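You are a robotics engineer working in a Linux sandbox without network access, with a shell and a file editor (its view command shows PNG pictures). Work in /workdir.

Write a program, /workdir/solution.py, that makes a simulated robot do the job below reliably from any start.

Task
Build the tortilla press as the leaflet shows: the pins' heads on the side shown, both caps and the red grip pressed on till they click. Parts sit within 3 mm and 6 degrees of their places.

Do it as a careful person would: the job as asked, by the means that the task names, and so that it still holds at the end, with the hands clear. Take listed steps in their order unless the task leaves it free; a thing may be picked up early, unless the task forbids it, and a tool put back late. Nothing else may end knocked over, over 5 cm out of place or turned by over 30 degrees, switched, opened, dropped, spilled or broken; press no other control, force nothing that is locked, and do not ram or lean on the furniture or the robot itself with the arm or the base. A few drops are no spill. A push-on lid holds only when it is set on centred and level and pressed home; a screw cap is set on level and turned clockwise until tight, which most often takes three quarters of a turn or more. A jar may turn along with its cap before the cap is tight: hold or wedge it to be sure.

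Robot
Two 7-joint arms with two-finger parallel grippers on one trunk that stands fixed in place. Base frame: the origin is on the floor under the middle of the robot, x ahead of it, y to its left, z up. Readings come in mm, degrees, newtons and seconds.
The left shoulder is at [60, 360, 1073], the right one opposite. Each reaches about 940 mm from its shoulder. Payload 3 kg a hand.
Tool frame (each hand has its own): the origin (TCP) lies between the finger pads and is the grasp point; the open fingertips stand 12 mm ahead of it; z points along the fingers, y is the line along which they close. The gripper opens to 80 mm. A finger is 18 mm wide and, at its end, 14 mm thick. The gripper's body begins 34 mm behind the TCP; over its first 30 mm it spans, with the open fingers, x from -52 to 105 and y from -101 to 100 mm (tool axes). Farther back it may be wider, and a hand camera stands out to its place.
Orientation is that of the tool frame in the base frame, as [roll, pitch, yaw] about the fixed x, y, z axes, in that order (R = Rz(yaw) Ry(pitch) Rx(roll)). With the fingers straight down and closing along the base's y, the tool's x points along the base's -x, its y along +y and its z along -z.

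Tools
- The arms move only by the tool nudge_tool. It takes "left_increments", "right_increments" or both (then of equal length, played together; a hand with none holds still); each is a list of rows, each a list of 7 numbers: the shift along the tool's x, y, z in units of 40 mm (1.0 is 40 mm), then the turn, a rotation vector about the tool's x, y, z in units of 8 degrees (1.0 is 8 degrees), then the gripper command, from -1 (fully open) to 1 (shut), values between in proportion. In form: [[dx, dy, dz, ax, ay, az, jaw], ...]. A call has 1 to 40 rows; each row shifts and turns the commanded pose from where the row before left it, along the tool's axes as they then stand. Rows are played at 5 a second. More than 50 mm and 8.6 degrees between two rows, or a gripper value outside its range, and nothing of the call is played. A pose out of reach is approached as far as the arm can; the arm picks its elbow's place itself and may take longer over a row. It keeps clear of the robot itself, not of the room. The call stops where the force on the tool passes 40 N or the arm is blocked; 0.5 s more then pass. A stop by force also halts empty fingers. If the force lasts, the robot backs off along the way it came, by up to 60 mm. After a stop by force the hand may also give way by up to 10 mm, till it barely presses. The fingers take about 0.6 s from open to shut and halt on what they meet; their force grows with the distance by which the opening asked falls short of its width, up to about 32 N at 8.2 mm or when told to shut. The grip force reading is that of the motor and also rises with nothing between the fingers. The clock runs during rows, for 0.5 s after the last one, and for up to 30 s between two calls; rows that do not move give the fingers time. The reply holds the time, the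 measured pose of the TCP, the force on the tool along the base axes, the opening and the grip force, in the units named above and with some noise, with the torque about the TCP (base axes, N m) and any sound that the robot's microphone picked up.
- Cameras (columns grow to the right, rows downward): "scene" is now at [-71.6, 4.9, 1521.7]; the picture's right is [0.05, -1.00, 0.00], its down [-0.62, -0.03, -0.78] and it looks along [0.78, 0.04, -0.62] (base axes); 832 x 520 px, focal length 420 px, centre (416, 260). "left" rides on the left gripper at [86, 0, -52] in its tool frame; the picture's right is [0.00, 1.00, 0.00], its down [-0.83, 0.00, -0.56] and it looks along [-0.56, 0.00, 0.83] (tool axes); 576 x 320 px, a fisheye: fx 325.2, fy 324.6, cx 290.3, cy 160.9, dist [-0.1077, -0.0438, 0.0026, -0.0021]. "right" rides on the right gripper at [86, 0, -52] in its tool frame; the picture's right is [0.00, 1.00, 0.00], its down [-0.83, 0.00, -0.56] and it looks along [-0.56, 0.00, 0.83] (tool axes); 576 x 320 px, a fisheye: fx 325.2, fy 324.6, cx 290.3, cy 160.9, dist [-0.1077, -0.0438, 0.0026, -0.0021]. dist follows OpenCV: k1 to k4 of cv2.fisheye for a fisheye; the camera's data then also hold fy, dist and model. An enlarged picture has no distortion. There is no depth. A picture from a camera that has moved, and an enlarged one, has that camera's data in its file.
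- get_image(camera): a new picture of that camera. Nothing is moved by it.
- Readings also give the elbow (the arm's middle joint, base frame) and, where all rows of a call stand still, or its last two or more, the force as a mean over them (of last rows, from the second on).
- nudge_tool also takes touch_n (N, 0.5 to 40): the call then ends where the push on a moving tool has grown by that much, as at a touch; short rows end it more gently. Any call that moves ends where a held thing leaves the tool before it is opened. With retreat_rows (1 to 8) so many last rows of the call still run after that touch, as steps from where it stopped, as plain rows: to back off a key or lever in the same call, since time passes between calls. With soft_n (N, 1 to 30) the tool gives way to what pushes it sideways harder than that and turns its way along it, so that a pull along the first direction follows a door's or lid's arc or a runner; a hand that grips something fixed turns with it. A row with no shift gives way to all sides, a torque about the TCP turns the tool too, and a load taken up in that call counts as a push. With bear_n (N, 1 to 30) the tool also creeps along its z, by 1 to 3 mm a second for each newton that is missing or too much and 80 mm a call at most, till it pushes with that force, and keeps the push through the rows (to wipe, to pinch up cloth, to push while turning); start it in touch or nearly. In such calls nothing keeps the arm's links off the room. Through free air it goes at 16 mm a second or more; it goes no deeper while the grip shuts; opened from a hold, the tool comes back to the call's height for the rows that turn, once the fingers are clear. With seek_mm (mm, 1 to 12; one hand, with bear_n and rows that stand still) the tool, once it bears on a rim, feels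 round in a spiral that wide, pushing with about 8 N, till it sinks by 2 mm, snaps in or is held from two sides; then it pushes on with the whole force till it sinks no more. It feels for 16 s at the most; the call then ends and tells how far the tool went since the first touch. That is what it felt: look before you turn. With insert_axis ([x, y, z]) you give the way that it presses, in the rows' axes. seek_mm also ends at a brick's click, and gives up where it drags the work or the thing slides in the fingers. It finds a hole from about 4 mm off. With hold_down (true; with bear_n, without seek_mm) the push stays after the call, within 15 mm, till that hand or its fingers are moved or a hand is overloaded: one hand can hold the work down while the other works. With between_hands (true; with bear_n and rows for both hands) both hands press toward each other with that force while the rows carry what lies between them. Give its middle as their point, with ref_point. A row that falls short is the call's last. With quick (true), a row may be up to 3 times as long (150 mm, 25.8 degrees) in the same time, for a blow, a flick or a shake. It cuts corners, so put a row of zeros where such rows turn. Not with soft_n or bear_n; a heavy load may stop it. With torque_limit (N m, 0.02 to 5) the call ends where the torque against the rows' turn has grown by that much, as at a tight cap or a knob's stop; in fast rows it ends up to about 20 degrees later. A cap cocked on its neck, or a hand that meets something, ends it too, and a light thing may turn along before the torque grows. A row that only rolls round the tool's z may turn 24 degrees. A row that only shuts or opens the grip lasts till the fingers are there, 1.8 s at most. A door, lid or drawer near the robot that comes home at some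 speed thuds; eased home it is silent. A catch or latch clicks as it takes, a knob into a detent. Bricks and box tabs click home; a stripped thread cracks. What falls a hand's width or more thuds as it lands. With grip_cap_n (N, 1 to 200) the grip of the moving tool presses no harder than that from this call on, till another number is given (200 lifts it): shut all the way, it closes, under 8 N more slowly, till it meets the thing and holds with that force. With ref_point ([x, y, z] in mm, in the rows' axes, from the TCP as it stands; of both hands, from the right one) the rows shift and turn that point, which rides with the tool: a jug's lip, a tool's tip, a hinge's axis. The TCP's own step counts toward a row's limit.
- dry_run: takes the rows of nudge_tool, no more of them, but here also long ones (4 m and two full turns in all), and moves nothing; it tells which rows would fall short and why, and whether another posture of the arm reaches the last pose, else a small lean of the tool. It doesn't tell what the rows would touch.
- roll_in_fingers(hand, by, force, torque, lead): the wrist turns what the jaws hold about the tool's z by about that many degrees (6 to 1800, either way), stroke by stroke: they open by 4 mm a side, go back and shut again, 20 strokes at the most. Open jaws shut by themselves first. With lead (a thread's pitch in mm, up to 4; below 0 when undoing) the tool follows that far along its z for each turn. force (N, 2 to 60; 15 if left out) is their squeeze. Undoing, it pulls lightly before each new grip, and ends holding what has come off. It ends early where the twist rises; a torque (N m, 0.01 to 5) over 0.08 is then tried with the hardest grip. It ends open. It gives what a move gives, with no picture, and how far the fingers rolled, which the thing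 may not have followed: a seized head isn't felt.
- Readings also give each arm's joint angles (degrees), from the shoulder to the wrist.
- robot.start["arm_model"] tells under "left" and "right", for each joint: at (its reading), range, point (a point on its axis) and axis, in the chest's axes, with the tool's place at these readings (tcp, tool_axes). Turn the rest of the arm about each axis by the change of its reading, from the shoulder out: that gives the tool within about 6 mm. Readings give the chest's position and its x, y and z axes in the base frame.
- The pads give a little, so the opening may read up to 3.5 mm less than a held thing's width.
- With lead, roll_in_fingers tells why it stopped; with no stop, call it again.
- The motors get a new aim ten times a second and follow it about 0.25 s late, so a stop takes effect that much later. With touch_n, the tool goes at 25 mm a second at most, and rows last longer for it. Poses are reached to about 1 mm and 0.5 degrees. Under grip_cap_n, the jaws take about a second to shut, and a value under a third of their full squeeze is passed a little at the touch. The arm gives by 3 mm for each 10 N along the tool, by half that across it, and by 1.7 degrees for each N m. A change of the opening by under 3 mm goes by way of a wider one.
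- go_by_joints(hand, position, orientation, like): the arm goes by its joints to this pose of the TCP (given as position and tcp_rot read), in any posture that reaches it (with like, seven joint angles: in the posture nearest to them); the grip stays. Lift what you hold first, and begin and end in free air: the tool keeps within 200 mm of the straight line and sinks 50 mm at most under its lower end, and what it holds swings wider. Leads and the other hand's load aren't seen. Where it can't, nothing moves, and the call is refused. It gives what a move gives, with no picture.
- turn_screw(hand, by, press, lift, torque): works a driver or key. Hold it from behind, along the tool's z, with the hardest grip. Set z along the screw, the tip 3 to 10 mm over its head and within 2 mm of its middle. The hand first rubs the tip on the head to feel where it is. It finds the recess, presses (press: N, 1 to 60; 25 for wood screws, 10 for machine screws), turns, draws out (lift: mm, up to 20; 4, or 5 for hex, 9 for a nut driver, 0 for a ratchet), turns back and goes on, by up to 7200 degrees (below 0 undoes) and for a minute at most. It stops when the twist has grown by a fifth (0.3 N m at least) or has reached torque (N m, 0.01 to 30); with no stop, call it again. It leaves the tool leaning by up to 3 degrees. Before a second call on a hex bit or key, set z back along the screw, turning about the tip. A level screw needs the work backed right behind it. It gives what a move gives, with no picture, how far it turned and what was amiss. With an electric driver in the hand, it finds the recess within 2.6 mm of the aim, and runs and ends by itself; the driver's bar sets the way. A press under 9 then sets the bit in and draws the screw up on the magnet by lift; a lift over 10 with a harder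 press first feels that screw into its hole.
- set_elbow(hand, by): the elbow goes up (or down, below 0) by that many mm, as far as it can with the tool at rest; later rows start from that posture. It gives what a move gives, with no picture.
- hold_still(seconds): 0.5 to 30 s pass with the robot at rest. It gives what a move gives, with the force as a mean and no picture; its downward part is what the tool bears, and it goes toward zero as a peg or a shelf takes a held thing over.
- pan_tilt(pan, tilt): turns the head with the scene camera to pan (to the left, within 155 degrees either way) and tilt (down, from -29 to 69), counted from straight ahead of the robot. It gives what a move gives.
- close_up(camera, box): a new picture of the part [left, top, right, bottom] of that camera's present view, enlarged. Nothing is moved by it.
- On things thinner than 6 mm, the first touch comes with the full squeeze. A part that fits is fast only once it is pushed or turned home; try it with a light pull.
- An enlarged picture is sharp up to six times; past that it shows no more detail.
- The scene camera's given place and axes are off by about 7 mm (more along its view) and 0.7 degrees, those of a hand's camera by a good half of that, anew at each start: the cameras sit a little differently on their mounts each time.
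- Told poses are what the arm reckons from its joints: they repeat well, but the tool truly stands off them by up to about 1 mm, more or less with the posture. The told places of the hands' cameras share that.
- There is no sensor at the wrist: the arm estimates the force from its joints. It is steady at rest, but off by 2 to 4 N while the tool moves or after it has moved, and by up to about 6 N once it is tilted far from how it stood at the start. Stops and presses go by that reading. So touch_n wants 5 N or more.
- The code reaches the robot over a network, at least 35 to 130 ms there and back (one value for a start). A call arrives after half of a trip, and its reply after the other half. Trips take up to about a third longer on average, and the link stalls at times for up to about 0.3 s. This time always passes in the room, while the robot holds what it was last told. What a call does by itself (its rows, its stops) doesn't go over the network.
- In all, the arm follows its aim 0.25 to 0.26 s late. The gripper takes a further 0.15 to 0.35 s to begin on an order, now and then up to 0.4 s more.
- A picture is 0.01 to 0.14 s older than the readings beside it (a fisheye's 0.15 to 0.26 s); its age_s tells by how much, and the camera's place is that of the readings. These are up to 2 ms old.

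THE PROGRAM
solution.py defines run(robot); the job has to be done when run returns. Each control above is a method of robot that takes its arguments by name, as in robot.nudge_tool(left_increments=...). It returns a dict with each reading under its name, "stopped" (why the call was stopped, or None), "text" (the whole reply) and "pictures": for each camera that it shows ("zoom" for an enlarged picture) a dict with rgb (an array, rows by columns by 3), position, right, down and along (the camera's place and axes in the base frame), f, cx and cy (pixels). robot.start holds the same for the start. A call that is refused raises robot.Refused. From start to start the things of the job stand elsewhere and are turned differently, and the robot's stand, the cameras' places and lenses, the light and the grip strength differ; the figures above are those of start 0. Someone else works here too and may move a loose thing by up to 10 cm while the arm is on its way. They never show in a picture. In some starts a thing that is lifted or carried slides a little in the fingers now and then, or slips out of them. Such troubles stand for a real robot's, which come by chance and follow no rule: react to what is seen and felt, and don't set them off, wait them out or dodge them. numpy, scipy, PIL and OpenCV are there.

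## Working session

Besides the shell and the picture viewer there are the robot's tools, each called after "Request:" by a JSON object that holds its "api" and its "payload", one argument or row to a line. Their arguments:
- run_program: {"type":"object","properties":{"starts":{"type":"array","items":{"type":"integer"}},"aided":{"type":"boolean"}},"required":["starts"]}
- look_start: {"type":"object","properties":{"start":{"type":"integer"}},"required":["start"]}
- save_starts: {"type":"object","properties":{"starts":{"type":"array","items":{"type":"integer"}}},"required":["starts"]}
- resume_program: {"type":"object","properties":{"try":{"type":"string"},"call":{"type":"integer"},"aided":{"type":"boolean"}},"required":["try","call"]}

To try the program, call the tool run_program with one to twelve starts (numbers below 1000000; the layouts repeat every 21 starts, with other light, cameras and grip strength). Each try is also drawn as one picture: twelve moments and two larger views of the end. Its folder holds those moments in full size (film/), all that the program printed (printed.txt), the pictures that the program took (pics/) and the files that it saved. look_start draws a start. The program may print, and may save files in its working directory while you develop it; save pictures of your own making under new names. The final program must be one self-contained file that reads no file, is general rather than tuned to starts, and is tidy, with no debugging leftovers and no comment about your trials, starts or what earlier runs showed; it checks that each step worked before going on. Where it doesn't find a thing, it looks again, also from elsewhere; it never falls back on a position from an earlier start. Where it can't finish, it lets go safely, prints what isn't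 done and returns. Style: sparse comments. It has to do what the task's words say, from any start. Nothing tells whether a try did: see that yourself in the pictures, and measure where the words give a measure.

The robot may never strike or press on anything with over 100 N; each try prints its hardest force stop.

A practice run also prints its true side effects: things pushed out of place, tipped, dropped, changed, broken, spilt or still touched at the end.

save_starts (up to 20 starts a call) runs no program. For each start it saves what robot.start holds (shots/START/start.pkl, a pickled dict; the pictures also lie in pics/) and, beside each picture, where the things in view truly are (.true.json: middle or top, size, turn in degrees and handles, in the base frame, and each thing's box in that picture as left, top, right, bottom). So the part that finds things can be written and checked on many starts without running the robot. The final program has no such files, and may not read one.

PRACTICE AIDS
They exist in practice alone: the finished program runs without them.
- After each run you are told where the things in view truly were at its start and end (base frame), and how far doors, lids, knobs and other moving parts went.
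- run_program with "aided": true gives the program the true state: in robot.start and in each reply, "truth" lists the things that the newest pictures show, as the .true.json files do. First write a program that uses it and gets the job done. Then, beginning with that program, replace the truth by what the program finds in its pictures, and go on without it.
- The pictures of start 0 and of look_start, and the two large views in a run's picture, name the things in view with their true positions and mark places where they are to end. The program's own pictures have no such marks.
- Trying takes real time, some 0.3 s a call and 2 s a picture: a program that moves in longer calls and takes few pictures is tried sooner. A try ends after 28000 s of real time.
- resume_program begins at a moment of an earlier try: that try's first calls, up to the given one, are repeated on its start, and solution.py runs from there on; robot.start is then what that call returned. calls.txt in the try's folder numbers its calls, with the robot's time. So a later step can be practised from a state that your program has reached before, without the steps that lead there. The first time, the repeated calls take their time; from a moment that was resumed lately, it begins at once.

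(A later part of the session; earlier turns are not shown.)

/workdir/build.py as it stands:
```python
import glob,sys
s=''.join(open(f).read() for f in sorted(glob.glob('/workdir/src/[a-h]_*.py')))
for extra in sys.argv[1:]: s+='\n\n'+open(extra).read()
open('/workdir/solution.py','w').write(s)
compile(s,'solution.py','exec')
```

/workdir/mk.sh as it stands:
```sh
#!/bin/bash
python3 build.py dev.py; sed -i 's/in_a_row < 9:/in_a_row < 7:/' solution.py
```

```bash
cd /workdir && cat dev.py hook.py lg.sh
```

```text
import os, pickle, time, traceback, re
np.set_printoptions(precision=1, suppress=True, linewidth=200)
DEV = dict(n=0, job=None, fits=[], truth={}, depth=0, t=0)
def say(*a): print(f"[{DEV['n']} {DEV['t']:.0f}s]", *a, flush=True)
def pp(T): return f"{T[:3,3]} r{turn_of(T)}"
_call = Body.call
def call(self, name, **k):
    DEV['n'] += 1
    before = [(a.joints, a.pose) for a in self.arms]
    r = _call(self, name, **k)
    DEV['reply'] = r
    if name == 'nudge_tool': DEV.setdefault('moves', []).append((DEV['n'], before, k, [(a.joints, a.pose) for a in self.arms], r['stopped']))
    DEV['t'] = r.get('t', DEV['t'])
    if r.get('truth'):
        DEV['truth'] = r['truth']
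        if name in ('close_up', 'get_image') and len(r['truth']) > 7: DEV['seen'] = dict(enumerate(r['truth']))
    extra = [l for l in r['text'].split('\n') if not re.match(r'(t|left_|right_|chest|head pan|stops so|left joints|right joints)', l) or re.match('th', l)]
    if name == 'nudge_tool':
        arms = [a for a in self.arms if a.side + '_increments' in k]
        o = {x: v for x, v in k.items() if 'increments' not in x}
        extra = [e for e in extra if not e.startswith('stopped in')]
        if (o and 'grip_cap_n' not in o) or extra or r['stopped'] or DEV.get('loud') or any(norm(a.force) > 8 for a in arms):
            say('  nudge', len(k[arms[0].side + '_increments']), o or '', *[f"{a.side[0]} {a.pose[:3,3]} F{a.force} w{a.opening:.1f}" for a in arms], (r['stopped'] or '')[:70], *extra)
    elif name == 'go_by_joints':
        i = k['hand'] == 'right'; say('  ', name, before[i][0], 'like', np.array(k['like']), 'got', self.arms[i].joints, *extra)
    elif name not in ('close_up', 'get_image'): say('  ', name, *extra)
    return r
Body.call = call
_init = Shot.__init__
def init(self, *a, **k):
    _init(self, *a, **k); self.n = DEV['n']
Shot.__init__ = init
_fit = fit
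def name_of(shape): return next((k for k, v in SHAPES.items() if v is shape), 'fingers')
def overlay(shot, shape, T, cover):
    im = shot.rgb.copy(); p, n, w = shot.edges(shape, T, cover, 500)
    if len(p):
        for q, a in zip(shot.project(apply(T, p)), w): cv2.circle(im, tuple(np.round(q * 8).astype(int)), 6, (0, 255, 0) if a == 1 else (0, 160, 255), -1, cv2.LINE_AA, 3)
    return im
def fit(shots, shape, T, sigmas, reach, axes=np.eye(3), prior=None, pivot=None, cover=lambda T: ()):
    U, s = _fit(shots, shape, T, sigmas, reach, axes, prior, pivot, cover)
    if shots[0].size[0] < 1000:
        DEV['fits'].append(dict(shots=[dict(n=h.n, f=h.f, centre=h.centre, pose=h.pose, grey=h.grey, screen=[('hand' if a is HAND else 'knuckle' if a is KNUCKLE else name_of(a), a.lo, b) for a, b in h.screen]) for h in shots],
                                kind=name_of(shape), T=T, U=U, support=s, sigmas=sigmas, reach=reach, axes=axes, prior=prior, pivot=pivot, cover=[(name_of(a), b) for a, b in cover(U)]))
        if traceback.extract_stack()[-2].name != 'settle':
            say('  fit', traceback.extract_stack()[-2].name, name_of(shape), [h.n for h in shots], f'{s:.2f}', 'moved', (U - T)[:3, 3] @ axes, turn_of(U @ inv(T)) @ axes)
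    return U, s
def truth_of(thing):
    c = apply(thing.pose, thing.shape.centre)
    L = [t for t in DEV['truth'] if t['name'].split()[-1] == thing.kind]
    if not L: return ''
    t = min(L, key=lambda t: norm(np.array(t['centre']) - c)); return f"err {c - t['centre']} yaw {wrap(yaw_of(thing.pose) - t['yaw'], 90):.0f} tilt {t['tilt']}"
_match = Room.match
def match(self, shot, thing, *a, **k):
    T, m = _match(self, shot, thing, *a, **k)
    if shot.size[0] < 1000: say('  match', thing.kind, f'{m:.2f}', (T - a[0])[:3, 3], turn_of(T @ inv(a[0])))
    return T, m
Room.match = match
def traced(cls, name, after=None):
    f = getattr(cls, name)
    def g(self, *a, **k):
        say(name, *[getattr(x, 'side', getattr(x, 'kind', x)) for x in a if isinstance(x, (Arm, Thing, str, int, float))])
        r = f(self, *a, **k)
        if after: after(self, r, *a)
        return r
    setattr(cls, name, g)
def things(self, *a):
    say('   top', round(self.room.top, 1), 'front', self.room.front, 'right', self.room.right)
    for t in self.room.things: say('   ', t.kind, 'LOST' if t.local is None else f'{t.pose[:3,3]} {yaw_of(t.pose):.0f} {truth_of(t)}')
traced(Worker, 'first_look', things); traced(Worker, 'overview', things)
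traced(Worker, 'inspect', lambda s, r, arm, t, *a: say('   ->', t.pose[:3, 3], f'{yaw_of(t.pose):.1f}', truth_of(t)))
traced(Worker, 'pick', lambda s, r, arm, t, *a: say('   holds', t.kind, f'w {arm.opening}', t.local[:3, 3], 'joints', arm.joints))
traced(Builder, 'sight', lambda s, r, arm, seat: say('   in base', pp(inv(SEATS[seat][0]) @ inv(s.base.pose) @ arm.load.pose), truth_of(arm.load), '| base', truth_of(s.base)))
traced(Builder, 'measure', lambda s, r, shot, t, seat: say('   error', seat, r, *s.error(t, seat), truth_of(t), '| base', truth_of(s.base)))
for n in ('put_down', 'slide_base', 'locate', 'let_go', 'free_hands', 'look_about'): traced(Worker, n)
for n in ('make_room', 'draw_out', 'draw_rest', 'slide_in', 'back_pin', 'straighten', 'review', 'butt_lever', 'correct'): traced(Builder, n)
_press = Builder.press
def press(self, *a):
    say('press'); DEV['loud'] = 0; r = _press(self, *a); DEV['loud'] = 0; return r
Builder.press = press
_follow = Body.follow
def follow(self, arm, path):
    try: return _follow(self, arm, path)
    finally:
        q = arm.posture(path[-1])
        g = DEV['job'].plan.link_gap(arm, arm.joints) if DEV['job'].room.right else 99
        if q is None or norm(arm.elbow(q) - arm.elbow(arm.joints)) > 110 or g < 15: say('   DRIFT', arm.side, arm.joints, 'planned', q, f'gap {g:.0f}')
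Body.follow = follow
_sb = Setback.__init__
def sb(self, *a):
    _sb(self, *a); say('SETBACK', *a); DEV.setdefault('sb', []).append((DEV['n'], *a))
Setback.__init__ = sb
def snapshot(J):
    R = J.room; idx = lambda t: None if t is None else R.things.index(t)
    return dict(n=DEV['n'], start=DEV['start'], room=(R.top, R.front, R.right), scene=J.body.scene, scene_error=J.body.scene_error,
                things=[(t.local, getattr(t.carrier, 'side', 'base') if t.carrier else None) for t in R.things],
                arms=[(a.mount, a.asked, idx(a.load), a.width) for a in J.body.arms], fitted={k: idx(t) for k, t in J.fitted.items()})
def restore(J, S):
    R = J.room; R.top, R.front, R.right = S['room']; J.body.scene, J.body.scene_error = S['scene'], S['scene_error']
    for t, (l, c) in zip(R.things, S['things']): t.local, t.carrier = l, c and getattr(J, c)
    for a, (m, k, l, w) in zip(J.body.arms, S['arms']): a.mount, a.asked, a.load, a.width = m, k, None if l is None else R.things[l], w
    J.fitted = {k: R.things[i] for k, i in S['fitted'].items()}
_step = Builder.step
def step(self, seat):
    if seat == DEV.get('until'): raise KeyboardInterrupt
    say('STEP', seat, f'cpu {time.process_time():.0f}')
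    pickle.dump(snapshot(self), open(f"ck_{seat.replace(' ', '_')}_{DEV['n']}.pkl", 'wb'))
    return _step(self, seat)
Builder.step = step
def guarded(cls, name):
    f = getattr(cls, name)
    def g(self, *a):
        try: return f(self, *a)
        except Setback: raise
        except Exception as e:
            print(traceback.format_exc()); DEV.setdefault('sb', []).append((DEV['n'], 'BUG ' + repr(e))); raise
    setattr(cls, name, g)
for c, n in ((Builder, 'step'), (Builder, 'review'), (Worker, 'first_look'), (Worker, 'overview'), (Worker, 'free_hands')): guarded(c, n)
def true_errors(J):
    out = []
    try:
        T = {}
        for t in DEV.get('seen', {}).values(): T.setdefault(t['name'].split()[-1], []).append(np.array(t['centre'], float))
        B = level(*T['base'][0][:2], 915, yaw_of(J.base.pose))
        for seat, thing in J.fitted.items():
            c = apply(SEATS[seat][0], thing.shape.centre)
            e = min((apply(inv(B), p) - c for p in T[thing.kind]), key=norm)
            out.append(f"{seat[0]}{seat.split()[-1][0]} {norm(e[:2]):.1f}")
    except Exception as e: out.append(repr(e))
    return ' '.join(out)
def run(robot):
    cfg = open('/workdir/dev.cfg').read().split('\n') if os.path.exists('/workdir/dev.cfg') else ['', '']
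    DEV['until'] = cfg[1]
    if cfg[0] and 'arm_model' not in robot.start or cfg[0] and robot.start.get('t', 1) > 0:
        
        def when(p):
            n = p[:-4].split('_')[-1]
            return abs(float(next(l.split()[1] for l in open(os.path.dirname(p) + '/calls.txt') if l.split()[0] == n)) - robot.start['t'])
        S = pickle.load(open(min(cfg[0].split(), key=when), 'rb')); robot.start = S['start']; DEV['n'] = S['n']
        J = Builder(robot); restore(J, S); J.ready = True; J.body.call('hold_still', seconds=0.5)
    else: J = Builder(robot)
    DEV['start'] = robot.start; DEV['job'] = J
    if os.path.exists('/workdir/hook.py'): globals()['J'] = J; exec(open('/workdir/hook.py').read(), globals())
    try: J.build()
    except KeyboardInterrupt: say('until')
    except Exception: print(traceback.format_exc()[-500:])
    pickle.dump(DEV['fits'], open('fits.pkl', 'wb')); pickle.dump((robot.start['arm_model'], DEV.get('moves')), open('moves.pkl', 'wb')); print(('.' * 199 + '\n') * 12); say('END', len(J.fitted), [f'{n} {s[:44]}' for n, s in DEV.get('sb', []) if 'left the tool' not in s], true_errors(J), f'cpu {time.process_time():.0f}')
rng = np.random.default_rng(int(abs(robot.start['pictures']['scene']['rgb'][::7, ::7].astype(int).sum())) if 'robot' in globals() else int(DEV['start']['pictures']['scene']['rgb'][::7, ::7].astype(int).sum()))
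ODDS = eval(open('/workdir/odds.cfg').read())
DROPS = {s: int(rng.random() < ODDS.get(s, 0) % 1) + int(ODDS.get(s, 0)) for s in SEATS}
say('DROPS', DROPS)
_f2 = Body.follow
def follow2(self, arm, path):
    seat = next((s for s in SEATS if s not in J.fitted), None)
    t = arm.load
    if t is not None and DROPS.get(seat) and seat.endswith(t.kind) and len(path) > 9 and traceback.extract_stack()[-3].name in ('line_up', 'fit_cap'):
        c = [apply(inv(J.base.pose) @ T @ t.local, t.shape.centre) for T in path]
        over = [i for i, p in enumerate(c) if i > 3]
        if over:
            i = over[rng.integers(len(over))]; DROPS[seat] -= 1
            self.play({arm: path[:i + 1]}, 0)
            say('DROP', seat, c[i])
            self.set_jaws(arm, min(80, arm.opening + 8)); self.set_jaws(arm, 0); DEV['dropped'] = t
            raise Setback('dropped ' + seat)
    return _f2(self, arm, path)
Body.follow = follow2
_loc = Worker.locate
def loc2(self, thing, *a, **k):
    shot = _loc(self, thing, *a, **k)
    t = DEV.pop('dropped', None) if thing is self.base else None
    if t is not None:
        arm = self.left if self.base.pose[1, 3] > 0 else self.right
        wide = self.body.shoot(arm, apply(self.base.pose, self.base.shape.corners * 1.6))
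        L = [x for x in DEV['truth'] if x['name'].split()[-1] == t.kind]
        say('LANDED', t.kind, [(apply(inv(self.base.pose), np.array(x['centre'], float)).round(), x['yaw'], x['tilt']) for x in L], 'found', None if t.local is None else apply(inv(self.base.pose) @ t.pose, t.shape.centre))
        pickle.dump(dict(snap=snapshot(self), thing=self.room.things.index(t), truth=DEV['truth'], opening=arm.opening, hand=arm.pose,
                         shot=(wide.rgb, wide.f, wide.centre, wide.pose, wide.grey)), open(f"drop_{t.kind}_{DEV['n']}.pkl", 'wb'))
    return shot
Worker.locate = loc2
#!/bin/bash
# usage: lg.sh run from to [width]
awk -v a=$2 -v b=$3 '{ if (match($0,/^\[[0-9]+/)) n=substr($0,2,RLENGTH-1)+0; if (n>=a && n<=b) print }' runs/$1*/printed.txt | grep -v "^Setback\|^\.\.\.\." | sed -e 's/(right hand)//; s/(left hand)//; s/the force on the tool changed by as much as was asked.*/TOUCH/; s/the force on the tool changed by as mu/TOUCH/; s/  */ /g; s/{.touch_n.: \([0-9]*\)}/t\1/' | cut -c1-${4:-170}
```

```bash
cd /workdir && sed -n 300,384p src/f_job.py
```

```text
                    return option[0]
            if not self.bring_nearer(options):
                if not remedies:
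                    break
                remedies.pop(0)()
        raise Setback(f'there is no way to bring the {kind} to its place')

    def bring_nearer(self, options):
        """Moves a part to where a hand gets a usable grasp on it; tells whether there was a way to try."""
        for giver, (taker, thing, usable) in itertools.product((self.right, self.left), options):
            if (place := self.plan.relay(giver, taker, thing, usable)) is not None:
                if self.pick(giver, thing,
                             lambda g: self.plan.setting_down(giver, thing, g.held, g.width, place) is not None):
                    self.put_down(giver, place)
                return True
        return False

    def make_room(self, thing):
        """Draws the rest nearer for a pin that is too far, or slides the base away from a part that is too near it."""
        (_, y, z), yaw = thing.pose[:3, 3], yaw_of(self.base.pose)
        if thing in self.room.on_rest() and not self.rest_drawn:
            self.draw_rest(self.right)
        elif abs(y - self.base.pose[1, 3]) < 185 and z < self.room.top + 32:
            if self.slide_base(yaw - wrap(yaw, 180), y + (200 if y < self.base.pose[1, 3] else -235)):
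                self.review()

    def draw_out(self, options):
        """Draws a part that is boxed in into the open, with the shut fingers pressed on its top."""
        body, plan, thing = self.body, self.plan, options[0][1]

        def fetchable():
            return any(plan.grasp(*option) or any(plan.relay(giver, *option) is not None for giver in body.arms)
                       for option in options if option[1] is thing)

        for arm, hold, shift in plan.tugs(body.arms, thing, fetchable):
            self.park(body.other(arm))
            arm.asked = 80
            self.travel(arm, backed(thing.pose @ hold, 70), thing.pose @ hold)
            self.inspect(arm, thing, 14)
            body.set_jaws(arm, 0)
            top = frame((thing.pose @ hold)[:3, 3], arm.pose[:3, :3])
            body.trim(arm, shifted(top, Z * 12), 1)
            body.feel(arm, shifted(top, -Z * 4), 5, 1)
            body.play({arm: arm.leg(arm.pose, shifted(arm.pose, shift), 4)}, bear_n=6)
            body.go(arm, backed(arm.pose, 50))
            thing.pose = shifted(thing.pose, shift)
            self.locate(thing, arm=arm)
            break

    def draw_rest(self, arm):
        """The rest is no part of the press, so it is moved once only, and by less than 5 cm."""
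        rest, pins = self.room.rest, self.room.on_rest()
        if self.seize(arm, rest, bool):
            self.rest_drawn, start = True, arm.pose
            self.body.feel(arm, shifted(start, unit((arm.hubs[0] - rest.pose[:3, 3]) * [1, 1, 0]) * 41), 12, 4)
            for thing in (rest, *pins):
                thing.pose = shifted(thing.pose, (arm.pose - start)[:3, 3] * [1, 1, 0])
            self.let_go(arm)

    def footing(self, seat):
        """The pose of the base as the part that this seat is on has it."""
        if seat not in UNDER:
            return self.base.pose
        T = self.fitted[UNDER[seat]].pose
        flips = [np.eye(3)] + FLIPS.get(UNDER[seat], [])
        return max((T @ frame(R=flip) @ inv(SEATS[UNDER[seat]][0]) for flip in flips), key=lambda T: T[2, 2])

    def sight(self, arm, seat):
        """Measures the held part against the press, from the hand and from the head."""
        thing, base = arm.load, self.base
        home = base.pose @ SEATS[seat][0]
        around = np.vstack([apply(thing.pose, thing.shape.corners), cube(home[:3, 3], 60)])
        near = self.body.shoot(arm, around)
        seen = thing.kind != 'plate' and self.refit(near, base, BASE_PLAY)
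        if seat in UNDER:
            self.refit(near, self.fitted[UNDER[seat]], (0.7, 1.5, 0.3, 0.1, 0.1, 0.8))
        far = self.body.shoot_scene(np.vstack([around, apply(base.pose, base.shape.corners)]))
        T, support = fit([far], base.shape, base.pose, (3, 3, 0.3, 0.1, 0.1, 0.2), 3, far.pose[:3, :3],
                         cover=self.room.cover(base))
        shots = [near]
        if near.f <= 450:
            shots.insert(0, self.body.shoot(arm, apply(thing.pose, thing.shape.corners * 1.3), 300))
        if support > 0.5 and apart(T, base.pose)[0] < 7:
            far.pose = base.pose @ inv(T) @ far.pose
            shots += [far] if thing.kind != 'cap' else []
```

```bash
cd /workdir && cat src/e_plan.py
```

```text
# ---------------------------------------------------------------- choosing grasps and ways

# Where a part may be held: the point, the axis that the fingers close along (None: any across a round part),
# the width, and how far ahead of the TCP the point may lie.
DEEP, ANY, TIPS, TOP = (2, 3.5, 5, 6.5), (2, 4, 6.5, 9, 11), (6, 7, 8), (15,)
SHAFT = 8
HOLDS = {
    'plate': [((7, 0, 30.5), Y, 32, DEEP)],
    'block': [((0, 0, 0), Y, 56, ANY), ((0, 0, 0), X, 40, ANY), ((0, 0, 0), Z, 30, ANY)],
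    'lever': [((x, 0, 0), Y, 32, ANY) for x in (-5, -35, 30)] + [((x, 0, 0), Z, 22, TOP) for x in (5, -25, 35, -45)],
    'grip': [((-5, 0, 0), None, 28, DEEP)],
    'cap': [((-3, 0, 0), None, 22, DEEP)],
    'pin': [((-42, 0, 0), None, 22, DEEP), ((4, 0, 0), None, SHAFT, TIPS), ((37, 0, 0), None, SHAFT, TIPS)],
    'rest': [((4, y, 13), X, 40, ANY) for y in (-51, 51)],
}
# In the leaflet's order: where each part belongs on the base, the way that it goes in, and from how far.
SEATS = {
    'plate': (frame((-17.9, 0, 32.6)), -Z, 86),
    'low pin': (level(-109.2, -2.7, 62.6, 90), Y, 84),
    'low cap': (level(-109.2, 43.6, 62.3, -90), -Y, 18),
    'block': (frame((53.8, 0, 67.8)), -Z, 20),
    'lever': (frame((-10.8, 0, 94)), -Z, 34),
    'high pin': (level(105.2, -2.7, 94, 90), Y, 84),
    'high cap': (level(105.2, 43.6, 93.7, -90), -Y, 18),
    'grip': (frame((-152.3, 0, 94)), X, 35),
}
UNDER = {'block': 'plate', 'grip': 'lever'}
HINGES = {'plate': np.array([-109.2, 0, 62.6]), 'lever': np.array([105.2, 0, 94])}
PRESSED = ('low cap', 'high cap', 'grip')
AIM_OFF = {'lever': -2}
TOLERANCE = (3, 6)
TILTS = (0, 6, -6, 12, -12, 18, -18, 25, 33, 42)
BERTH, LONG_TURN, INLAND, EASY_REACH = 140, 40, 95, 770
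BASE_PLAY = (1.5, 1.5, 0.3, 0.1, 0.1, 0.3)
FLIPS = {'block': [rot(Z * 180), rot(X * 180), rot(Y * 180)], 'lever': [rot(X * 180)]}


def backed(T, distance):
    return T @ frame((0, 0, -distance))


class Grasp:
    def __init__(self, tool, thing, width):
        self.tool, self.width = tool, width
        self.held = inv(tool) @ thing.pose
        self.opening = min(width + (11 if thing.kind == 'pin' else 16), 80)
        self.back = 140 if thing.shape.radius > 100 else 75


class Planner:
    def __init__(self, room):
        self.room, self.caution = room, 2

    def gap(self, points, ignore=()):
        """The least room left between padded points and the counter, the walls and the things."""
        room, p, padding = self.room, points[:, :3], points[:, 3]
        free = np.minimum(np.maximum(p[:, 2] - room.top, room.front - 10 - p[:, 0]), room.front + 495 - p[:, 0])
        free = np.minimum(free, np.maximum(p[:, 1] - (room.right - 52), room.front - 220 - p[:, 0]))
        for thing in room.known(*ignore):
            T = thing.pose
            near = norm(p - apply(T, thing.shape.centre), axis=1) < thing.shape.radius + 40
            if near.any():
                distance = thing.shape.distance(apply(inv(T), p[near])) - (10 if thing is room.leaflet else 0)
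                free[near] = np.minimum(free[near], distance)
        return (free - padding).min()

    def hand_gap(self, tool, opening, load=None, ignore=()):
        points = hand_points(opening)
        if load is not None:
            points = np.vstack([points, np.c_[apply(load.local, load.shape.skin), np.zeros(len(load.shape.skin))]])
        return self.gap(np.c_[apply(tool, points[:, :3]), points[:, 3]], [load, *ignore])

    def link_gap(self, arm, joints):
        """The room that the elbow and the forearm keep from what stands to the right of the counter."""
        balls = arm.links(joints)
        out = balls[:, :2] * [-1, 1] + [self.room.front - 220, 45 - self.room.right]
        return (np.where(out.min(1) > 0, norm(out, axis=1), out.max(1)) - balls[:, 3]).min()

    def postures(self, arm, T):
        """The postures for a pose that keep the arm clear, the one with the highest elbow first."""
        for inward in (0, 15, 30, 45):
            if (joints := arm.posture(T, inward)) is None:
                return
            if self.link_gap(arm, joints) > (18 if arm.load else 25):
                yield joints

    def reaches(self, arm, *poses):
        """Whether the arm gets to these poses. While a grasp is still to be chosen, some reach is kept in reserve."""
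        for T in poses:
            if arm.sign * T[1, 3] < arm.sign * PARKING[-arm.sign][1, 3] + 100:
                return False
            joints = next(self.postures(arm, T), None)
            if joints is None or (joints[3] < 36 + 7 * self.caution and not arm.load):
                return False
        return True

    def fits(self, arm, tool, openings, ignore=()):
        least = -0.5 if arm.load else 0
        return self.reaches(arm, tool) and all(self.hand_gap(tool, o, ignore=ignore) > least for o in openings)

    def leeways(self, arm, postures):
        """How well postures keep from the furniture and from the ends of the joints' ranges, up to a score of 20."""
        return [min(self.link_gap(arm, joints), 4 * arm.spare(joints), 20) for joints in postures]

    def elbow_swing(self, arm, path, stops, ends):
        """At which stop on a path the arm had best change its posture, to which, and the leeway that it then has."""
        def free(a, b):
            between = (arm.forward(a + share * (b - a))[0] for share in (0.2, 0.5, 0.8))
            return all(self.hand_gap(T, arm.opening, arm.load) > 18 for T in between)

        ahead = [arm.joints] + arm.track(arm.joints, path)
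        before = self.leeways(arm, ahead)
        before = [20 if i <= stops[0] and v > min(before[0], 10) - 3 else v for i, v in enumerate(before)]
        awkward = ends and norm(arm.elbow(ahead[-1]) - arm.elbow(ends[0])) > 90
        best, needed = (0, None, min(before)), min(before) + (-1 if awkward else 6)
        for end in ends:
            if needed < 20:
                back = arm.track(end, path[::-1] + [arm.pose])[::-1]
                after = self.leeways(arm, back)
                for stop in stops:
                    leeway, joints = min(before[:stop + 1] + after[stop:]), back[stop]
                    if leeway > needed and abs(joints[1]) > 12 and abs(joints[2]) < 70 and free(ahead[stop], joints):
                        best, needed = (stop, joints, leeway), leeway
        return best

    def viewpoint(self, arm, point, distance):
        for tilt, heading in itertools.product((0, 12, 24), (180, 150, 210, 120, 240)):
            R = pointing(heading, tilt)
            tool = frame(point - R @ apply(MOUNT, Z * distance), R)
            if self.reaches(arm, tool) and self.hand_gap(tool, 80) > 25:
                return tool
        return None

    def grasps(self, thing):
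        """Ways to take a thing as it lies, the plainest first; each comes as a list of ever shallower grasps."""
        T, options = thing.pose, []
        liked = {'pin': 12, 'cap': 12}.get(thing.kind, 0)
        for rank, (point, axis, width, rises) in enumerate(HOLDS[thing.kind]):
            if axis is not None:
                closings = [T[:3, :3] @ axis]
            elif abs(T[2, 0]) < 0.75:
                closings = [unit(np.cross(Z, T[:3, 0]))]
            else:
                closings = [T[:3, :3] @ rot(X * a) @ Z for a in np.arange(0, 180, thing.shape.period)]
                point = X * np.sign(T[2, 0]) * (thing.shape.hi[0] - 7)
            leans = spread(24 if width == SHAFT else 8 if axis is None else 0, 4)
            closings = [closing for closing in closings if abs(closing[2]) < 0.7]
            for closing, side, tilt, lean in itertools.product(closings, (1, -1), TILTS, leans):
                heading = np.degrees(np.arctan2(-side * closing[0], side * closing[1]))
                facing = rot(Z * heading)[:, 0] @ T[:3, 0] > 0
                cost = 10 * rank + abs(tilt - liked) / 3 + abs(lean) + 5 * facing
                lean += np.degrees(np.arcsin(side * closing[2]))
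                options.append((cost, apply(T, point), width, rises, heading, tilt, lean))
        for _, point, width, rises, heading, tilt, lean in sorted(options, key=lambda o: o[0]):
            yield [Grasp(backed(frame(point, pointing(heading, tilt, lean)), rise), thing, width) for rise in rises]

    def grasp(self, arm, thing, usable):
        """The plainest grasp that is free, in reach and good for what comes next."""
        if norm(thing.pose[:3, 3] - arm.hubs[0]) > 950:
            return None
        for depths in self.grasps(thing):
            if usable(depths[-1]) and self.reaches(arm, depths[0].tool, backed(depths[-1].tool, 40)):
                free = (g for g in depths
                        if all(self.hand_gap(backed(g.tool, d), g.opening) > 0 for d in (0, 12, 30, 60)))
                if grasp := next(filter(usable, itertools.islice(free, 2)), None):
                    return grasp
        return None

    def seating(self, arm, thing, held, width, seat, on=None):
        """The pose of the hand when what it holds is home, or None if it can't bring it there."""
        if width == SHAFT:
            return None
        home, way, distance = SEATS[seat]
        base = self.room.base.pose if on is None else on
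        home, way = base @ home, base[:3, :3] @ way
        if thing.shape.period:
            tool = home @ inv(held)
            sideways = np.cross(Z, home[:3, 0])
            away = np.sign(sideways[0]) if thing.kind != 'grip' else 1
            lean = away * np.degrees(np.arctan2(tool[:3, 2] @ sideways, -tool[2, 2]))
            leans = (0, 10, -10) if thing.kind == 'grip' else (8, 16, 24, 32, 0)
            tools = [turned(tool, home[:3, 0] * away * (a - lean), home[:3, 3]) for a in leans]
        else:
            tools = [home @ frame(R=flip) @ inv(held) for flip in [np.eye(3)] + FLIPS.get(thing.kind, [])]
        if thing.kind == 'cap' and (tools[0][:3, 0] @ way > 0 or tools[0][:3, 2] @ way < -0.03):
            return None
        spare = 3 if thing.kind == 'pin' else 0
        for tool in tools:
            if (tool[2, 2] < -0.5 and self.fits(arm, shifted(tool, -way * spare), (width, width + 9), [thing])
                    and self.fits(arm, shifted(tool, -way * distance), (width,), [thing])):
                return tool
        return None

    def good_for(self, arm, thing, seat):
        """A test whether a grasp lets the hand bring a thing to a seat."""
        answers = {}

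        def usable(grasp):
            key = tuple(np.round(grasp.held[:3] * [20, 20, 20, 1]).ravel())
            if key not in answers:
                answers[key] = self.seating(arm, thing, grasp.held, grasp.width, seat) is not None
            return answers[key]
        return usable

    def places(self, thing, near, *arms):
        """Free poses for a thing on the counter; first those near a point, off the edge and in easy reach."""
        room, stance = self.room, stances(thing.kind)[0]

        def cost(spot):
            stretch = max(0, *(norm(spot - arm.hubs[0, :2]) - EASY_REACH for arm in arms))
            return norm(spot - near[:2]) + 3 * max(0, room.front + INLAND - spot[0]) + 8 * stretch

        for x, y in sorted(grid(room.front + np.arange(45, 240, 25), np.arange(-400, 600, 25)), key=cost):
            for yaw in (0, -45, -90, 45, 90, 135, -135, 180):
                T = level(x, y, room.top, yaw) @ stance
                points = apply(T, thing.shape.skin)
                if points[:, 0].min() > room.front + 22 and points[:, 1].min() > room.right + 30 and all(
                        t.shape.distance(apply(inv(t.pose), points)).min() > 24 for t in room.known(thing)):
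                    yield T

    def layings(self, thing, held, width, place):
        """Poses of the hand that leave a thing in a place. One that was standing is let go on an edge, to tip over."""
        def steepest(flips, count):
            return sorted((flat @ frame(R=flip) @ inv(held) for flip in flips), key=lambda T: T[2, 2])[:count]

        flat, period = level(*place[:3, 3], yaw_of(place)), thing.shape.period
        lean, tipping = (43, 49) if thing.kind == 'lever' else (36, 31)
        if period:
            tools = steepest(rot(np.outer(np.arange(0, 360, period), X)), 0 if width == SHAFT else 2)
            tools += steepest(rot(np.outer(np.arange(0, 360, 10), X)), 2)
        else:
            tools = steepest([np.eye(3)] + FLIPS.get(thing.kind, []), 2)
        for tool in tools:
            erect = swing(tool[:3, 2], -Z)
            if norm(erect) < lean + tipping:
                tool = turned(tool, unit(erect) * max(0, norm(erect) - lean), place[:3, 3])
                lowest = apply(tool @ held, thing.shape.points)[:, 2].min()
                if thing.kind == 'lever':
                    lowest = min(lowest, (apply(tool, PALM[:, :3])[:, 2] - PALM[:, 3]).min() - 2)
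                yield shifted(tool, Z * (self.room.top - lowest))

    def setting_down(self, arm, thing, held, width, place):
        return next((T for T in self.layings(thing, held, width, place) if self.reaches(arm, backed(T, 50))
                     and self.fits(arm, shifted(T, Z), (width, width + 9), [thing])), None)

    def dropping(self, arm, place):
        """A pose of the hand that brings what it holds, however that lies, close above a place; or None."""
        points = np.vstack([hand_points(arm.width)[:, :3], apply(arm.load.local, arm.load.shape.skin)])
        for heading in (180, 90, 270, 0):
            R = pointing(heading)
            x, y, _ = place[:3, 3] - R @ arm.load.local[:3, 3]
            tool = frame((x, y, self.room.top + 2 - (points @ R[2]).min()), R)
            if self.reaches(arm, tool, backed(tool, 50)) and self.hand_gap(tool, min(80, arm.width + 12), arm.load) > 0:
                return tool
        return None

    def relay(self, giver, taker, thing, usable):
        """A grasp for one hand, and a place to leave the thing in, from where a hand gets a usable grasp."""
        home, lying = thing.pose, stances(thing.kind)[0]
        first = self.grasp(giver, thing, lambda g: list(self.layings(thing, g.held, g.width, lying)))
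        thing.pose = lying
        hopeful = first and any(usable(depths[-1]) for depths in self.grasps(thing))
        thing.pose = home
        if not hopeful:
            return None
        middle = np.array([self.room.front + INLAND, 250 * giver.sign if giver is taker else 0])
        places = (place for place in itertools.islice(self.places(thing, middle, giver, taker), 400)
                  if self.setting_down(giver, thing, first.held, first.width, place) is not None)
        return next((place for place in itertools.islice(places, 90)
                     if self.holds_at(thing, place, lambda: self.grasp(taker, thing, usable))), None)

    def holds_at(self, thing, place, test):
        """Whether a test would hold with the thing in another place, also if it ended up a little off."""
        home = thing.local
        for off in (self.caution, -self.caution):
            thing.pose = shifted(turned(place, Z * off), (X + Y) * off)
            if not (passed := test()):
                break
        thing.local = home
        return passed

    def tugs(self, arms, thing, fetchable):
        """Ways to draw a part to where it can be fetched: the hand, its pose on top of the part, and the shift."""
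        room, home = self.room, thing.pose
        skin, middle = apply(home, thing.shape.skin), apply(home, thing.shape.centre)

        def clearance(shift):
            return min([t.shape.distance(apply(inv(t.pose), skin[skin[:, 2] > middle[2] - 4] + shift)).min()
                        for t in room.known(thing)] + [(skin + shift)[:, 0].min() - room.front])

        shifts = [rot(Z * a) @ X * distance for a in range(0, 360, 30) for distance in (20, 40, 70, 110)]
        shifts = [v for v in shifts if abs(room.floor_at(*(middle + v)[:2]) - room.floor_at(*middle[:2])) < 1
                  and all(clearance(v * share) > min(clearance(0), 8) - 1 for share in (0.1, 0.25, 0.5, 0.75, 1))]
        for shift in sorted(shifts, key=lambda v: norm(v) / 6 - min(clearance(v), 60))[:12]:
            worth = self.holds_at(thing, shifted(home, shift), fetchable)
            for ahead, arm, heading in itertools.product((0, 5, 10) if worth else (), arms, (180, 135, 225, 90, 270)):
                tool = frame([*(middle + ahead * unit(shift))[:2], skin[:, 2].max() + 12], pointing(heading))
                if all(self.fits(arm, shifted(tool, v), [0], [thing]) for v in (Z * 70, 0, shift / 2, shift)):
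                    yield arm, inv(home) @ tool, shift

    def within_reach(self, arm, T):
        inward = unit((arm.hubs[0] - T[:3, 3]) * [1, 1, 0])
        return next((U for U in (shifted(T, inward * d) for d in range(0, 160, 20))
                     if arm.posture(U) is not None), T)

    def way(self, arm, goal, stride, then):
        """A path to a goal from where the hand can go on to another pose: in two parts, with a posture between them.

        The way to a pose that is near is straight; any other goes up, across and down, as low as is safe.
        A part is carried over the counter rather than along its edge.
        """
        start, opening, room = arm.pose, max(arm.opening, arm.asked), self.room
        beyond, ends = arm.leg(goal, then, 25), list(self.postures(arm, then))

        def gaps(path):
            return (self.hand_gap(T, opening, arm.load) for T in thinned(np.array(path), 24))

        def raised(T, height, back, aside):
            back = np.clip(T[0, 3] - room.front - (INLAND if arm.load else -100), 0, back)
            return self.within_reach(arm, shifted(T, [-back, -arm.sign * aside, max(0, room.top + height - T[2, 3])]))

        def inland(T):
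            return self.within_reach(arm, shifted(T, X * max(0, room.front + INLAND - T[0, 3]))) if arm.load else T

        def leg(a, b, step=stride):
            return arm.leg(a, b, min(stride, step)) if apart(a, b)[0] > 1 else []

        at_ends = min(gaps([start, goal]))
        if np.all(np.array(apart(start, goal)) < (130, 20)):
            path = arm.leg(start, goal, min(stride, 12))
            if all(g > min(at_ends - 1, 8) for g in gaps(arm.leg(start, goal, 6))) \
                    and min(self.leeways(arm, arm.track(arm.joints, path + beyond))) > 0:
                return [], None, path
        for aside, height, back in itertools.product((0, 120), (60, 90, 125, 160, 200, 250), (0, 90)):
            high = [raised(T, height, back, aside) for T in (start, goal)]
            a, b = map(inland, high)
            across = leg(high[0], a) + arm.leg(a, b, stride, ends[0] if ends else None) + leg(b, high[1])
            least = min(14, min(gaps(high)) - 1) if height > 160 else 14
            if all(g > least for g in gaps(across)):
                up, down = leg(start, high[0], 16), leg(high[1], goal, 16)
                if all(g > min(at_ends, 6 if aside else 0) - 1 for g in gaps([start] + up + down)):
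                    path, stops = up + across + down, range(len(up), len(up + across) + 1)
                    stop, joints, leeway = self.elbow_swing(arm, path + beyond, stops, ends)
                    if leeway > 4:
                        return path[:stop], joints, path[stop:]
        raise Setback(f'there is no free way for the {arm.side} hand')

    def slide_gap(self, path):
        """The least room that the base keeps from loose things on its way along these poses."""
        room, least = self.room, np.inf
        slab = room.base.shape.solids[0]
        rim = thinned(slab.edges[:, 0], 16)
        for thing in room.known(room.base):
            middle = apply(thing.pose, thing.shape.centre)
            for T in path:
                if thing.carrier is None and norm(T[:3, 3] - middle) < thing.shape.radius + 190:
                    least = min(least, slab.distance(apply(inv(T) @ thing.pose, thing.shape.skin)).min(),
                                thing.shape.distance(apply(inv(thing.pose) @ T, rim)).min())
        return least

    def slides(self, yaw, wanted_y):
        """Free ways to slide the base to the front of the counter and turn it to a yaw, the best first.

        A long turn is a stroke of its own, made on the spot where there is most room for it.
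        """
        start = self.room.base.pose
        (x, y, z), now = start[:3, 3], yaw_of(start)
        front, by = self.room.front + BERTH, wrap(yaw - now + 90) - 90
        margin = min(8, self.slide_gap([start]) - 2)

        def line(*stops):
            return [level(*(a[:2] + (b[:2] - a[:2]) * s), z, a[2] + (b[2] - a[2]) * s)
                    for a, b in zip(np.array(stops), np.array(stops)[1:])
                    for s in np.linspace(0, 1, int(max(norm(b[:2] - a[:2]) / 5, abs(b[2] - a[2]) / 2)) + 2)[1:]]

        def tightness(hub):
            gap = self.slide_gap([level(*hub, z, now + a) for a in np.linspace(0, by, 25)])
            return abs(hub[1] - y) / 50 - min(gap, 20) - 0.8 * hub[0]

        if abs(by) > LONG_TURN:
            hubs = sorted(grid(front + np.array([5, -3]), y + spread(100, 5)), key=tightness)[:8]
            routes = [[(*hub, now + np.sign(by) * LONG_TURN), (*hub, now + by)]
                      for hub in hubs[:3] if norm(hub - (x, y)) < 15]
            routes += [[*via, (*hub, now)] for hub in hubs for via in ([], [(hub[0], y, now)])]
        else:
            ends = sorted(wanted_y + spread(130, 10), key=lambda v: abs(v - wanted_y - 1))
            routes = ([*via, (front, end, now + by)] for end in ends if self.slide_gap([level(front, end, z, yaw)]) > 12
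                      for via in ([], [(front, y, now + by)], [(x, end, now + by)]))
        paths = (line((x, y, now), *route) for route in routes)
        return (path for path in paths if self.slide_gap(path[::3]) > margin)

    def base_holds(self, path):
        """Holds on the posts or on what is pinned to them, each with an opening and the part of a path it suits."""
        base = self.room.base
        turns = np.cumsum(wrap(np.diff([yaw_of(T) for T in [base.pose] + path])))
        pins = sum(t.kind == 'pin' and t.carrier is base for t in self.room.things)
        points = sorted([(-109.2, 0, 64), (105.2, 0, 82)], key=lambda p: apply(base.pose, p)[0])
        points += ([], [(-11, 0, 68)], [(40, 0, 97), (-50, 0, 97)])[pins]
        if abs(turns[-1]) > LONG_TURN:
            # A plain grip slips in a long turn. Set aslant, the fingers take the tall posts like a spanner.
            for heading in (180, 0):
                yield frame((105.2, 0, 82), pointing(heading - 51.5 * np.sign(turns[-1]))), 53, path
        for tilt, point, heading in itertools.product((0, 18), points, (180, 0)):
            yield frame(point, pointing(heading, tilt)), 0, path[:(abs(turns) <= LONG_TURN).sum()]

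    def drag(self, arms, whole):
        """The hand, hold and opening that take the base farthest along a path, and that part of the path."""
        base, best = self.room.base, (None, None, None, [])
        riders = [base] + [t for t in self.room.things if t.carrier is base]
        arms = sorted(arms, key=lambda a: norm(a.hubs[0] - whole[len(whole) // 2][:3, 3]))
        for (hold, opening, path), arm in itertools.product(self.base_holds(whole), arms):
            tool = base.pose @ hold
            if len(path) > len(best[3]) and self.fits(arm, tool, [80, 68 if opening else 80]) \
                    and self.fits(arm, backed(tool, 75), [80]):
                count, roll = 0, arm.posture(tool)[6]
                for index in [*range(4, len(path) - 1, 5), len(path) - 1]:
                    tool = path[index] @ hold
                    if not self.fits(arm, tool, [80], riders) or not self.reaches(arm, backed(tool, 50)):
                        break
                    roll, before = arm.posture(tool)[6], roll
                    if abs(roll - before) > 90:
                        break
                    count = index + 1
                if count > len(best[3]):
                    best = arm, hold, opening, path[:count]
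        return best
```

```bash
cd /workdir && mv hook.py hook_stress.py && printf '/workdir/runs/047_start2/ck_lever_327.pkl /workdir/runs/047_start5/ck_grip_538.pkl\n\n' > dev.cfg && ./mk.sh && ls runs/047_start2/*.pkl runs/047_start5/*.pkl
```

```text
runs/047_start2/ck_block_260.pkl
runs/047_start2/ck_lever_294.pkl
runs/047_start2/ck_lever_327.pkl
runs/047_start2/ck_lever_345.pkl
runs/047_start2/ck_lever_363.pkl
runs/047_start2/ck_lever_381.pkl
runs/047_start2/ck_lever_399.pkl
runs/047_start2/ck_lever_417.pkl
runs/047_start2/ck_low_cap_186.pkl
runs/047_start2/ck_low_cap_212.pkl
runs/047_start2/ck_low_pin_117.pkl
runs/047_start2/ck_low_pin_161.pkl
runs/047_start2/ck_low_pin_34.pkl
runs/047_start2/ck_low_pin_91.pkl
runs/047_start2/ck_plate_12.pkl
runs/047_start2/drop_cap_212.pkl
runs/047_start2/drop_lever_327.pkl
runs/047_start2/drop_pin_117.pkl
runs/047_start2/drop_pin_161.pkl
runs/047_start2/fits.pkl
runs/047_start2/moves.pkl
runs/047_start5/ck_block_185.pkl
runs/047_start5/ck_block_202.pkl
runs/047_start5/ck_grip_538.pkl
runs/047_start5/ck_grip_571.pkl
runs/047_start5/ck_high_cap_400.pkl
runs/047_start5/ck_high_cap_440.pkl
runs/047_start5/ck_high_cap_478.pkl
runs/047_start5/ck_high_pin_312.pkl
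runs/047_start5/ck_high_pin_338.pkl
runs/047_start5/ck_high_pin_364.pkl
runs/047_start5/ck_lever_237.pkl
runs/047_start5/ck_lever_266.pkl
runs/047_start5/ck_low_cap_125.pkl
runs/047_start5/ck_low_cap_152.pkl
runs/047_start5/ck_low_pin_103.pkl
runs/047_start5/ck_low_pin_34.pkl
runs/047_start5/ck_low_pin_77.pkl
runs/047_start5/ck_plate_12.pkl
runs/047_start5/drop_cap_152.pkl
runs/047_start5/drop_cap_440.pkl
runs/047_start5/drop_grip_571.pkl
runs/047_start5/drop_pin_103.pkl
runs/047_start5/drop_pin_338.pkl
runs/047_start5/drop_pin_364.pkl
runs/047_start5/drop_pin_77.pkl
runs/047_start5/fits.pkl
runs/047_start5/moves.pkl
```

Request:
{"api": "resume_program", "payload": {
  "try": "047_start2",
  "call": 327,
  "aided": true
}}

```text
start 2: the program ran to its end; ended at 1112 s after 213 calls; force stops 0; side effects: none; picture: runs/048_start2/film.png
truly, at the start (base frame, mm): press base middle [725.0, 70.0, 970.0], turned 173.0 degrees; top plate middle [674.0, 335.0, 940.0], turned -94.0 degrees; pressure block middle [544.0, 447.0, 930.0], turned -178.0 degrees; press lever middle [727.0, -71.0, 926.0], turned 180.0 degrees; pivot pin middle [838.0, -155.0, 930.0], turned 83.0 degrees; pivot pin middle [893.0, -162.0, 930.0], turned 83.0 degrees; lever grip middle [710.0, -132.0, 929.0], turned -164.0 degrees; pin cap middle [684.0, -242.0, 924.0], turned -15.0 degrees; pin cap middle [535.0, -163.0, 924.0], turned -6.0 degrees; pin rest middle [864.0, -172.0, 923.0], turned -97.0 degrees; tortilla press leaflet middle [879.0, 410.0, 1048.0], turned -90.0 degrees
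truly, at the end (base frame, mm): press base middle [651.0, 108.0, 970.0], turned 1.0 degrees; top plate middle [633.0, 107.0, 973.0], turned 0.0 degrees; pressure block middle [704.0, 107.0, 983.0], turned 0.0 degrees; press lever middle [641.0, 108.0, 1009.0], turned 2.0 degrees; pivot pin middle [756.0, 106.0, 1008.0], turned -179.0 degrees; pivot pin middle [542.0, 104.0, 977.0], turned -179.0 degrees; lever grip middle [499.0, 106.0, 1009.0], turned 50.0 degrees; pin cap middle [541.0, 150.0, 977.0], turned 0.0 degrees; pin cap middle [756.0, 152.0, 1008.0], turned -179.0 degrees
truly, parts that move: wrap drawer slides from 0 (shut) to 357 (open) mm: 0 at the start, 0 to 0 on the way, 0 at the end; baking tool drawer slides from 0 (shut) to 357 (open) mm: 0 at the start, 0 to 0 on the way, 0 at the end
.................................................................................................................................
.......................................................................................................................................................................................................
.......................................................................................................................................................................................................
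.......................................................................................................................................................................................................
.......................................................................................................................................................................................................
.......................................................................................................................................................................................................
.......................................................................................................................................................................................................
.......................................................................................................................................................................................................
.......................................................................................................................................................................................................
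.......................................................................................................................................................................................................
.......................................................................................................................................................................................................
.......................................................................................................................................................................................................

[540 1112s] END 8 ['409 the pin has slipped out of the hand', '492 the grip has slipped out of the hand'] pp 0.8 lp 0.3 lc 0.5 bb 1.8 ll 0.8 hp 0.2 hc 0.8 gg 0.5 cpu 31
```

Request:
{"api": "resume_program", "payload": {
  "try": "047_start5",
  "call": 538,
  "aided": true
}}

```text
start 5: the program ran to its end; ended at 1336 s after 167 calls; force stops 0; side effects: none; picture: runs/049_start5/film.png
truly, at the start (base frame, mm): press base middle [752.0, 78.0, 970.0], turned 1.0 degrees; top plate middle [645.0, 376.0, 940.0], turned -92.0 degrees; pressure block middle [645.0, 601.0, 930.0], turned -135.0 degrees; press lever middle [754.0, -52.0, 926.0], turned 179.0 degrees; pivot pin middle [811.0, -146.0, 930.0], turned 50.0 degrees; pivot pin middle [854.0, -182.0, 930.0], turned 50.0 degrees; lever grip middle [584.0, -158.0, 929.0], turned 171.0 degrees; pin cap middle [540.0, -86.0, 924.0], turned -16.0 degrees; pin cap middle [609.0, -309.0, 924.0], turned -29.0 degrees; tortilla press leaflet middle [861.0, 392.0, 1048.0], turned -89.0 degrees; pin rest middle [824.0, -174.0, 923.0], turned -130.0 degrees
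truly, at the end (base frame, mm): press base middle [648.0, 91.0, 970.0], turned 0.0 degrees; top plate middle [631.0, 92.0, 973.0], turned 1.0 degrees; pressure block middle [703.0, 92.0, 983.0], turned 0.0 degrees; press lever middle [637.0, 90.0, 1009.0], turned -2.0 degrees; pivot pin middle [753.0, 88.0, 1008.0], turned 179.0 degrees; pivot pin middle [539.0, 88.0, 977.0], turned 0.0 degrees; lever grip middle [495.0, 91.0, 1009.0], turned -35.0 degrees; pin cap middle [539.0, 134.0, 977.0], turned -179.0 degrees; pin cap middle [754.0, 135.0, 1008.0], turned 179.0 degrees
truly, parts that move: wrap drawer slides from 0 (shut) to 357 (open) mm: 0 at the start, 0 to 0 on the way, 0 at the end; baking tool drawer slides from 0 (shut) to 357 (open) mm: 0 at the start, 0 to 0 on the way, 0 at the end
.........................................................................................................................................................................................
.......................................................................................................................................................................................................
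.......................................................................................................................................................................................................
.......................................................................................................................................................................................................
.......................................................................................................................................................................................................
.......................................................................................................................................................................................................
.......................................................................................................................................................................................................
.......................................................................................................................................................................................................
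.......................................................................................................................................................................................................
.......................................................................................................................................................................................................
.......................................................................................................................................................................................................
.......................................................................................................................................................................................................

[705 1336s] END 8 ['649 the grip does not go in'] pp 1.4 lp 0.8 lc 0.5 bb 1.4 ll 0.9 hp 0.7 hc 1.1 gg 1.3 cpu 21
```

```bash
cd /workdir && ./lg.sh 048 327 400 | grep -v "match\|fit " | head -60
```

```text
[328 710s] hold_still
[328 710s] STEP lever cpu 1
[328 710s] locate lever
[330 717s] inspect right lever 25 0.7
[333 717s] -> [ 680.5 -106.9 931.5] 19.9 err [-0.5 0.1 0.5] yaw -0 tilt 90
[333 717s] pick right lever
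[334 720s] inspect right lever 14
[336 720s] -> [ 680.2 -106.7 931.9] 19.9 err [-0.8 0.3 0.9] yaw -0 tilt 90
[337 723s] inspect right lever 5
[339 723s] -> [ 680.6 -106.4 931.6] 19.9 err [-0.4 0.6 0.6] yaw -0 tilt 90
[342 730s] nudge 11 t8 r [ 657. -115.3 945.7] F[0.3 0. 0.9] w38.3 
[346 736s] holds lever w 21.6 [-24.9 0. 15.6] joints [ 23.8 22.6 -1.6 103.1 0.4 54.4 2.2]
[346 736s] put_down right
[350 753s] nudge 16 t6 r [ 589.5 -224.4 962.2] F[2.1 2.6 0.1] w21.6 
[351 754s] let_go right
[353 758s] pick right lever
[355 770s] inspect right lever 14
[357 770s] -> [ 631.2 -252.9 924.2] -90.1 err [-0.8 -0.9 -1.8] yaw -32 tilt 90
[358 774s] inspect right lever 5
[360 774s] -> [ 631.2 -250.3 925.5] -90.0 err [-0.8 1.7 -0.5] yaw -32 tilt 90
[363 781s] nudge 11 t8 r [ 631.9 -245.7 930.2] F[-0.5 -0.5 0.2] w48.0 
[367 787s] holds lever w 31.9 [-5.2 -0. 3.3] joints [ 1.8 14.3 9.8 118.9 -2.7 47.1 102.9]
[367 787s] slide_in right lever 1.5 -2.5
[368 793s] sight right lever
[371 793s] in base [-2.5 0.7 40.7] r[-0.3 0.6 0.5] err [-1.8 -0.1 0.9] yaw -0 tilt 89 | base err [-0.2 0.3 1.4] yaw -1 tilt 0
[374 802s] nudge 26 t8 r [ 633. 108.1 1012.1] F[-0.2 0.5 3.3] w31.9 
[374 802s] butt_lever right
[375 804s] nudge 16 t6 r [ 633.9 108.2 1012. ] F[-1.8 -0.7 2.7] w31.9 stopped in row 8 : TOUCHc
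[376 805s] let_go right base 130
[379 811s] measure lever lever
[379 811s] error lever True [-1.2 -0.2 0. ] 0.014375176468796488 err [-0.3 -0.2 0.2] yaw -2 tilt 90 | base err [-0.6 0.1 1.4] yaw -1 tilt 0
[379 811s] STEP high pin cpu 6
[379 811s] pick right pin
[380 819s] inspect right pin 14
[381 819s] -> [ 844.9 -116.5 930.6] 81.9 err [-0.1 -0.8 0.6] yaw -0 tilt 90
[382 822s] DRIFT right [ -6.9 61. 37.9 53. -10.5 63. -66.6] planned [ 11.9 55.4 0. 52.7 25.9 65.3 -79.6] gap 3
[382 822s] inspect right pin 5
[383 822s] -> [ 845.1 -116.1 931.1] 82.1 err [ 0.1 -0.5 1.1] yaw 0 tilt 90
[385 826s] DRIFT right [ -6.4 61.7 37.8 51.9 -10.6 64. -66.9] planned [ 12. 55.9 0. 52.2 25.9 65.2 -79.7] gap 6
[386 829s] nudge 11 t8 r [ 844.5 -114.1 935.9] F[ 1.7 -0.8 0.5] w19.3 
[387 830s] DRIFT right [ -4.8 64.5 37.3 50. -10.6 62.7 -67.2] planned [ 12.9 58.9 0. 50.2 26.1 63.9 -79.4] gap 14
[390 834s] holds pin w 7.5 [ 3.2 -0. 4.6] joints [ -4.6 63.4 37.5 48.6 -10.3 64.9 -66.8]
[390 834s] put_down right
[393 838s] go_by_joints [ -4.2 62.7 37.5 47.1 -10.1 66.8 -66.5] like [ 7.2 58.3 11.5 46.9 14.9 67.3 -74.5] got [ 6.6 58.3 12.7 47.1 13.8 67.1 -74. ]
[395 846s] nudge 17 t6 r [ 599.7 -250.8 930.4] F[0.6 1.2 2.3] w7.5 stopped in row 17 : TOUCH
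[396 847s] let_go right
[398 851s] pick right pin
[399 853s] inspect right pin 14
[400 853s] -> [ 600. -250.9 922.5] -0.1 err [-0.3 0.1 0.5] yaw 2 tilt 94
```

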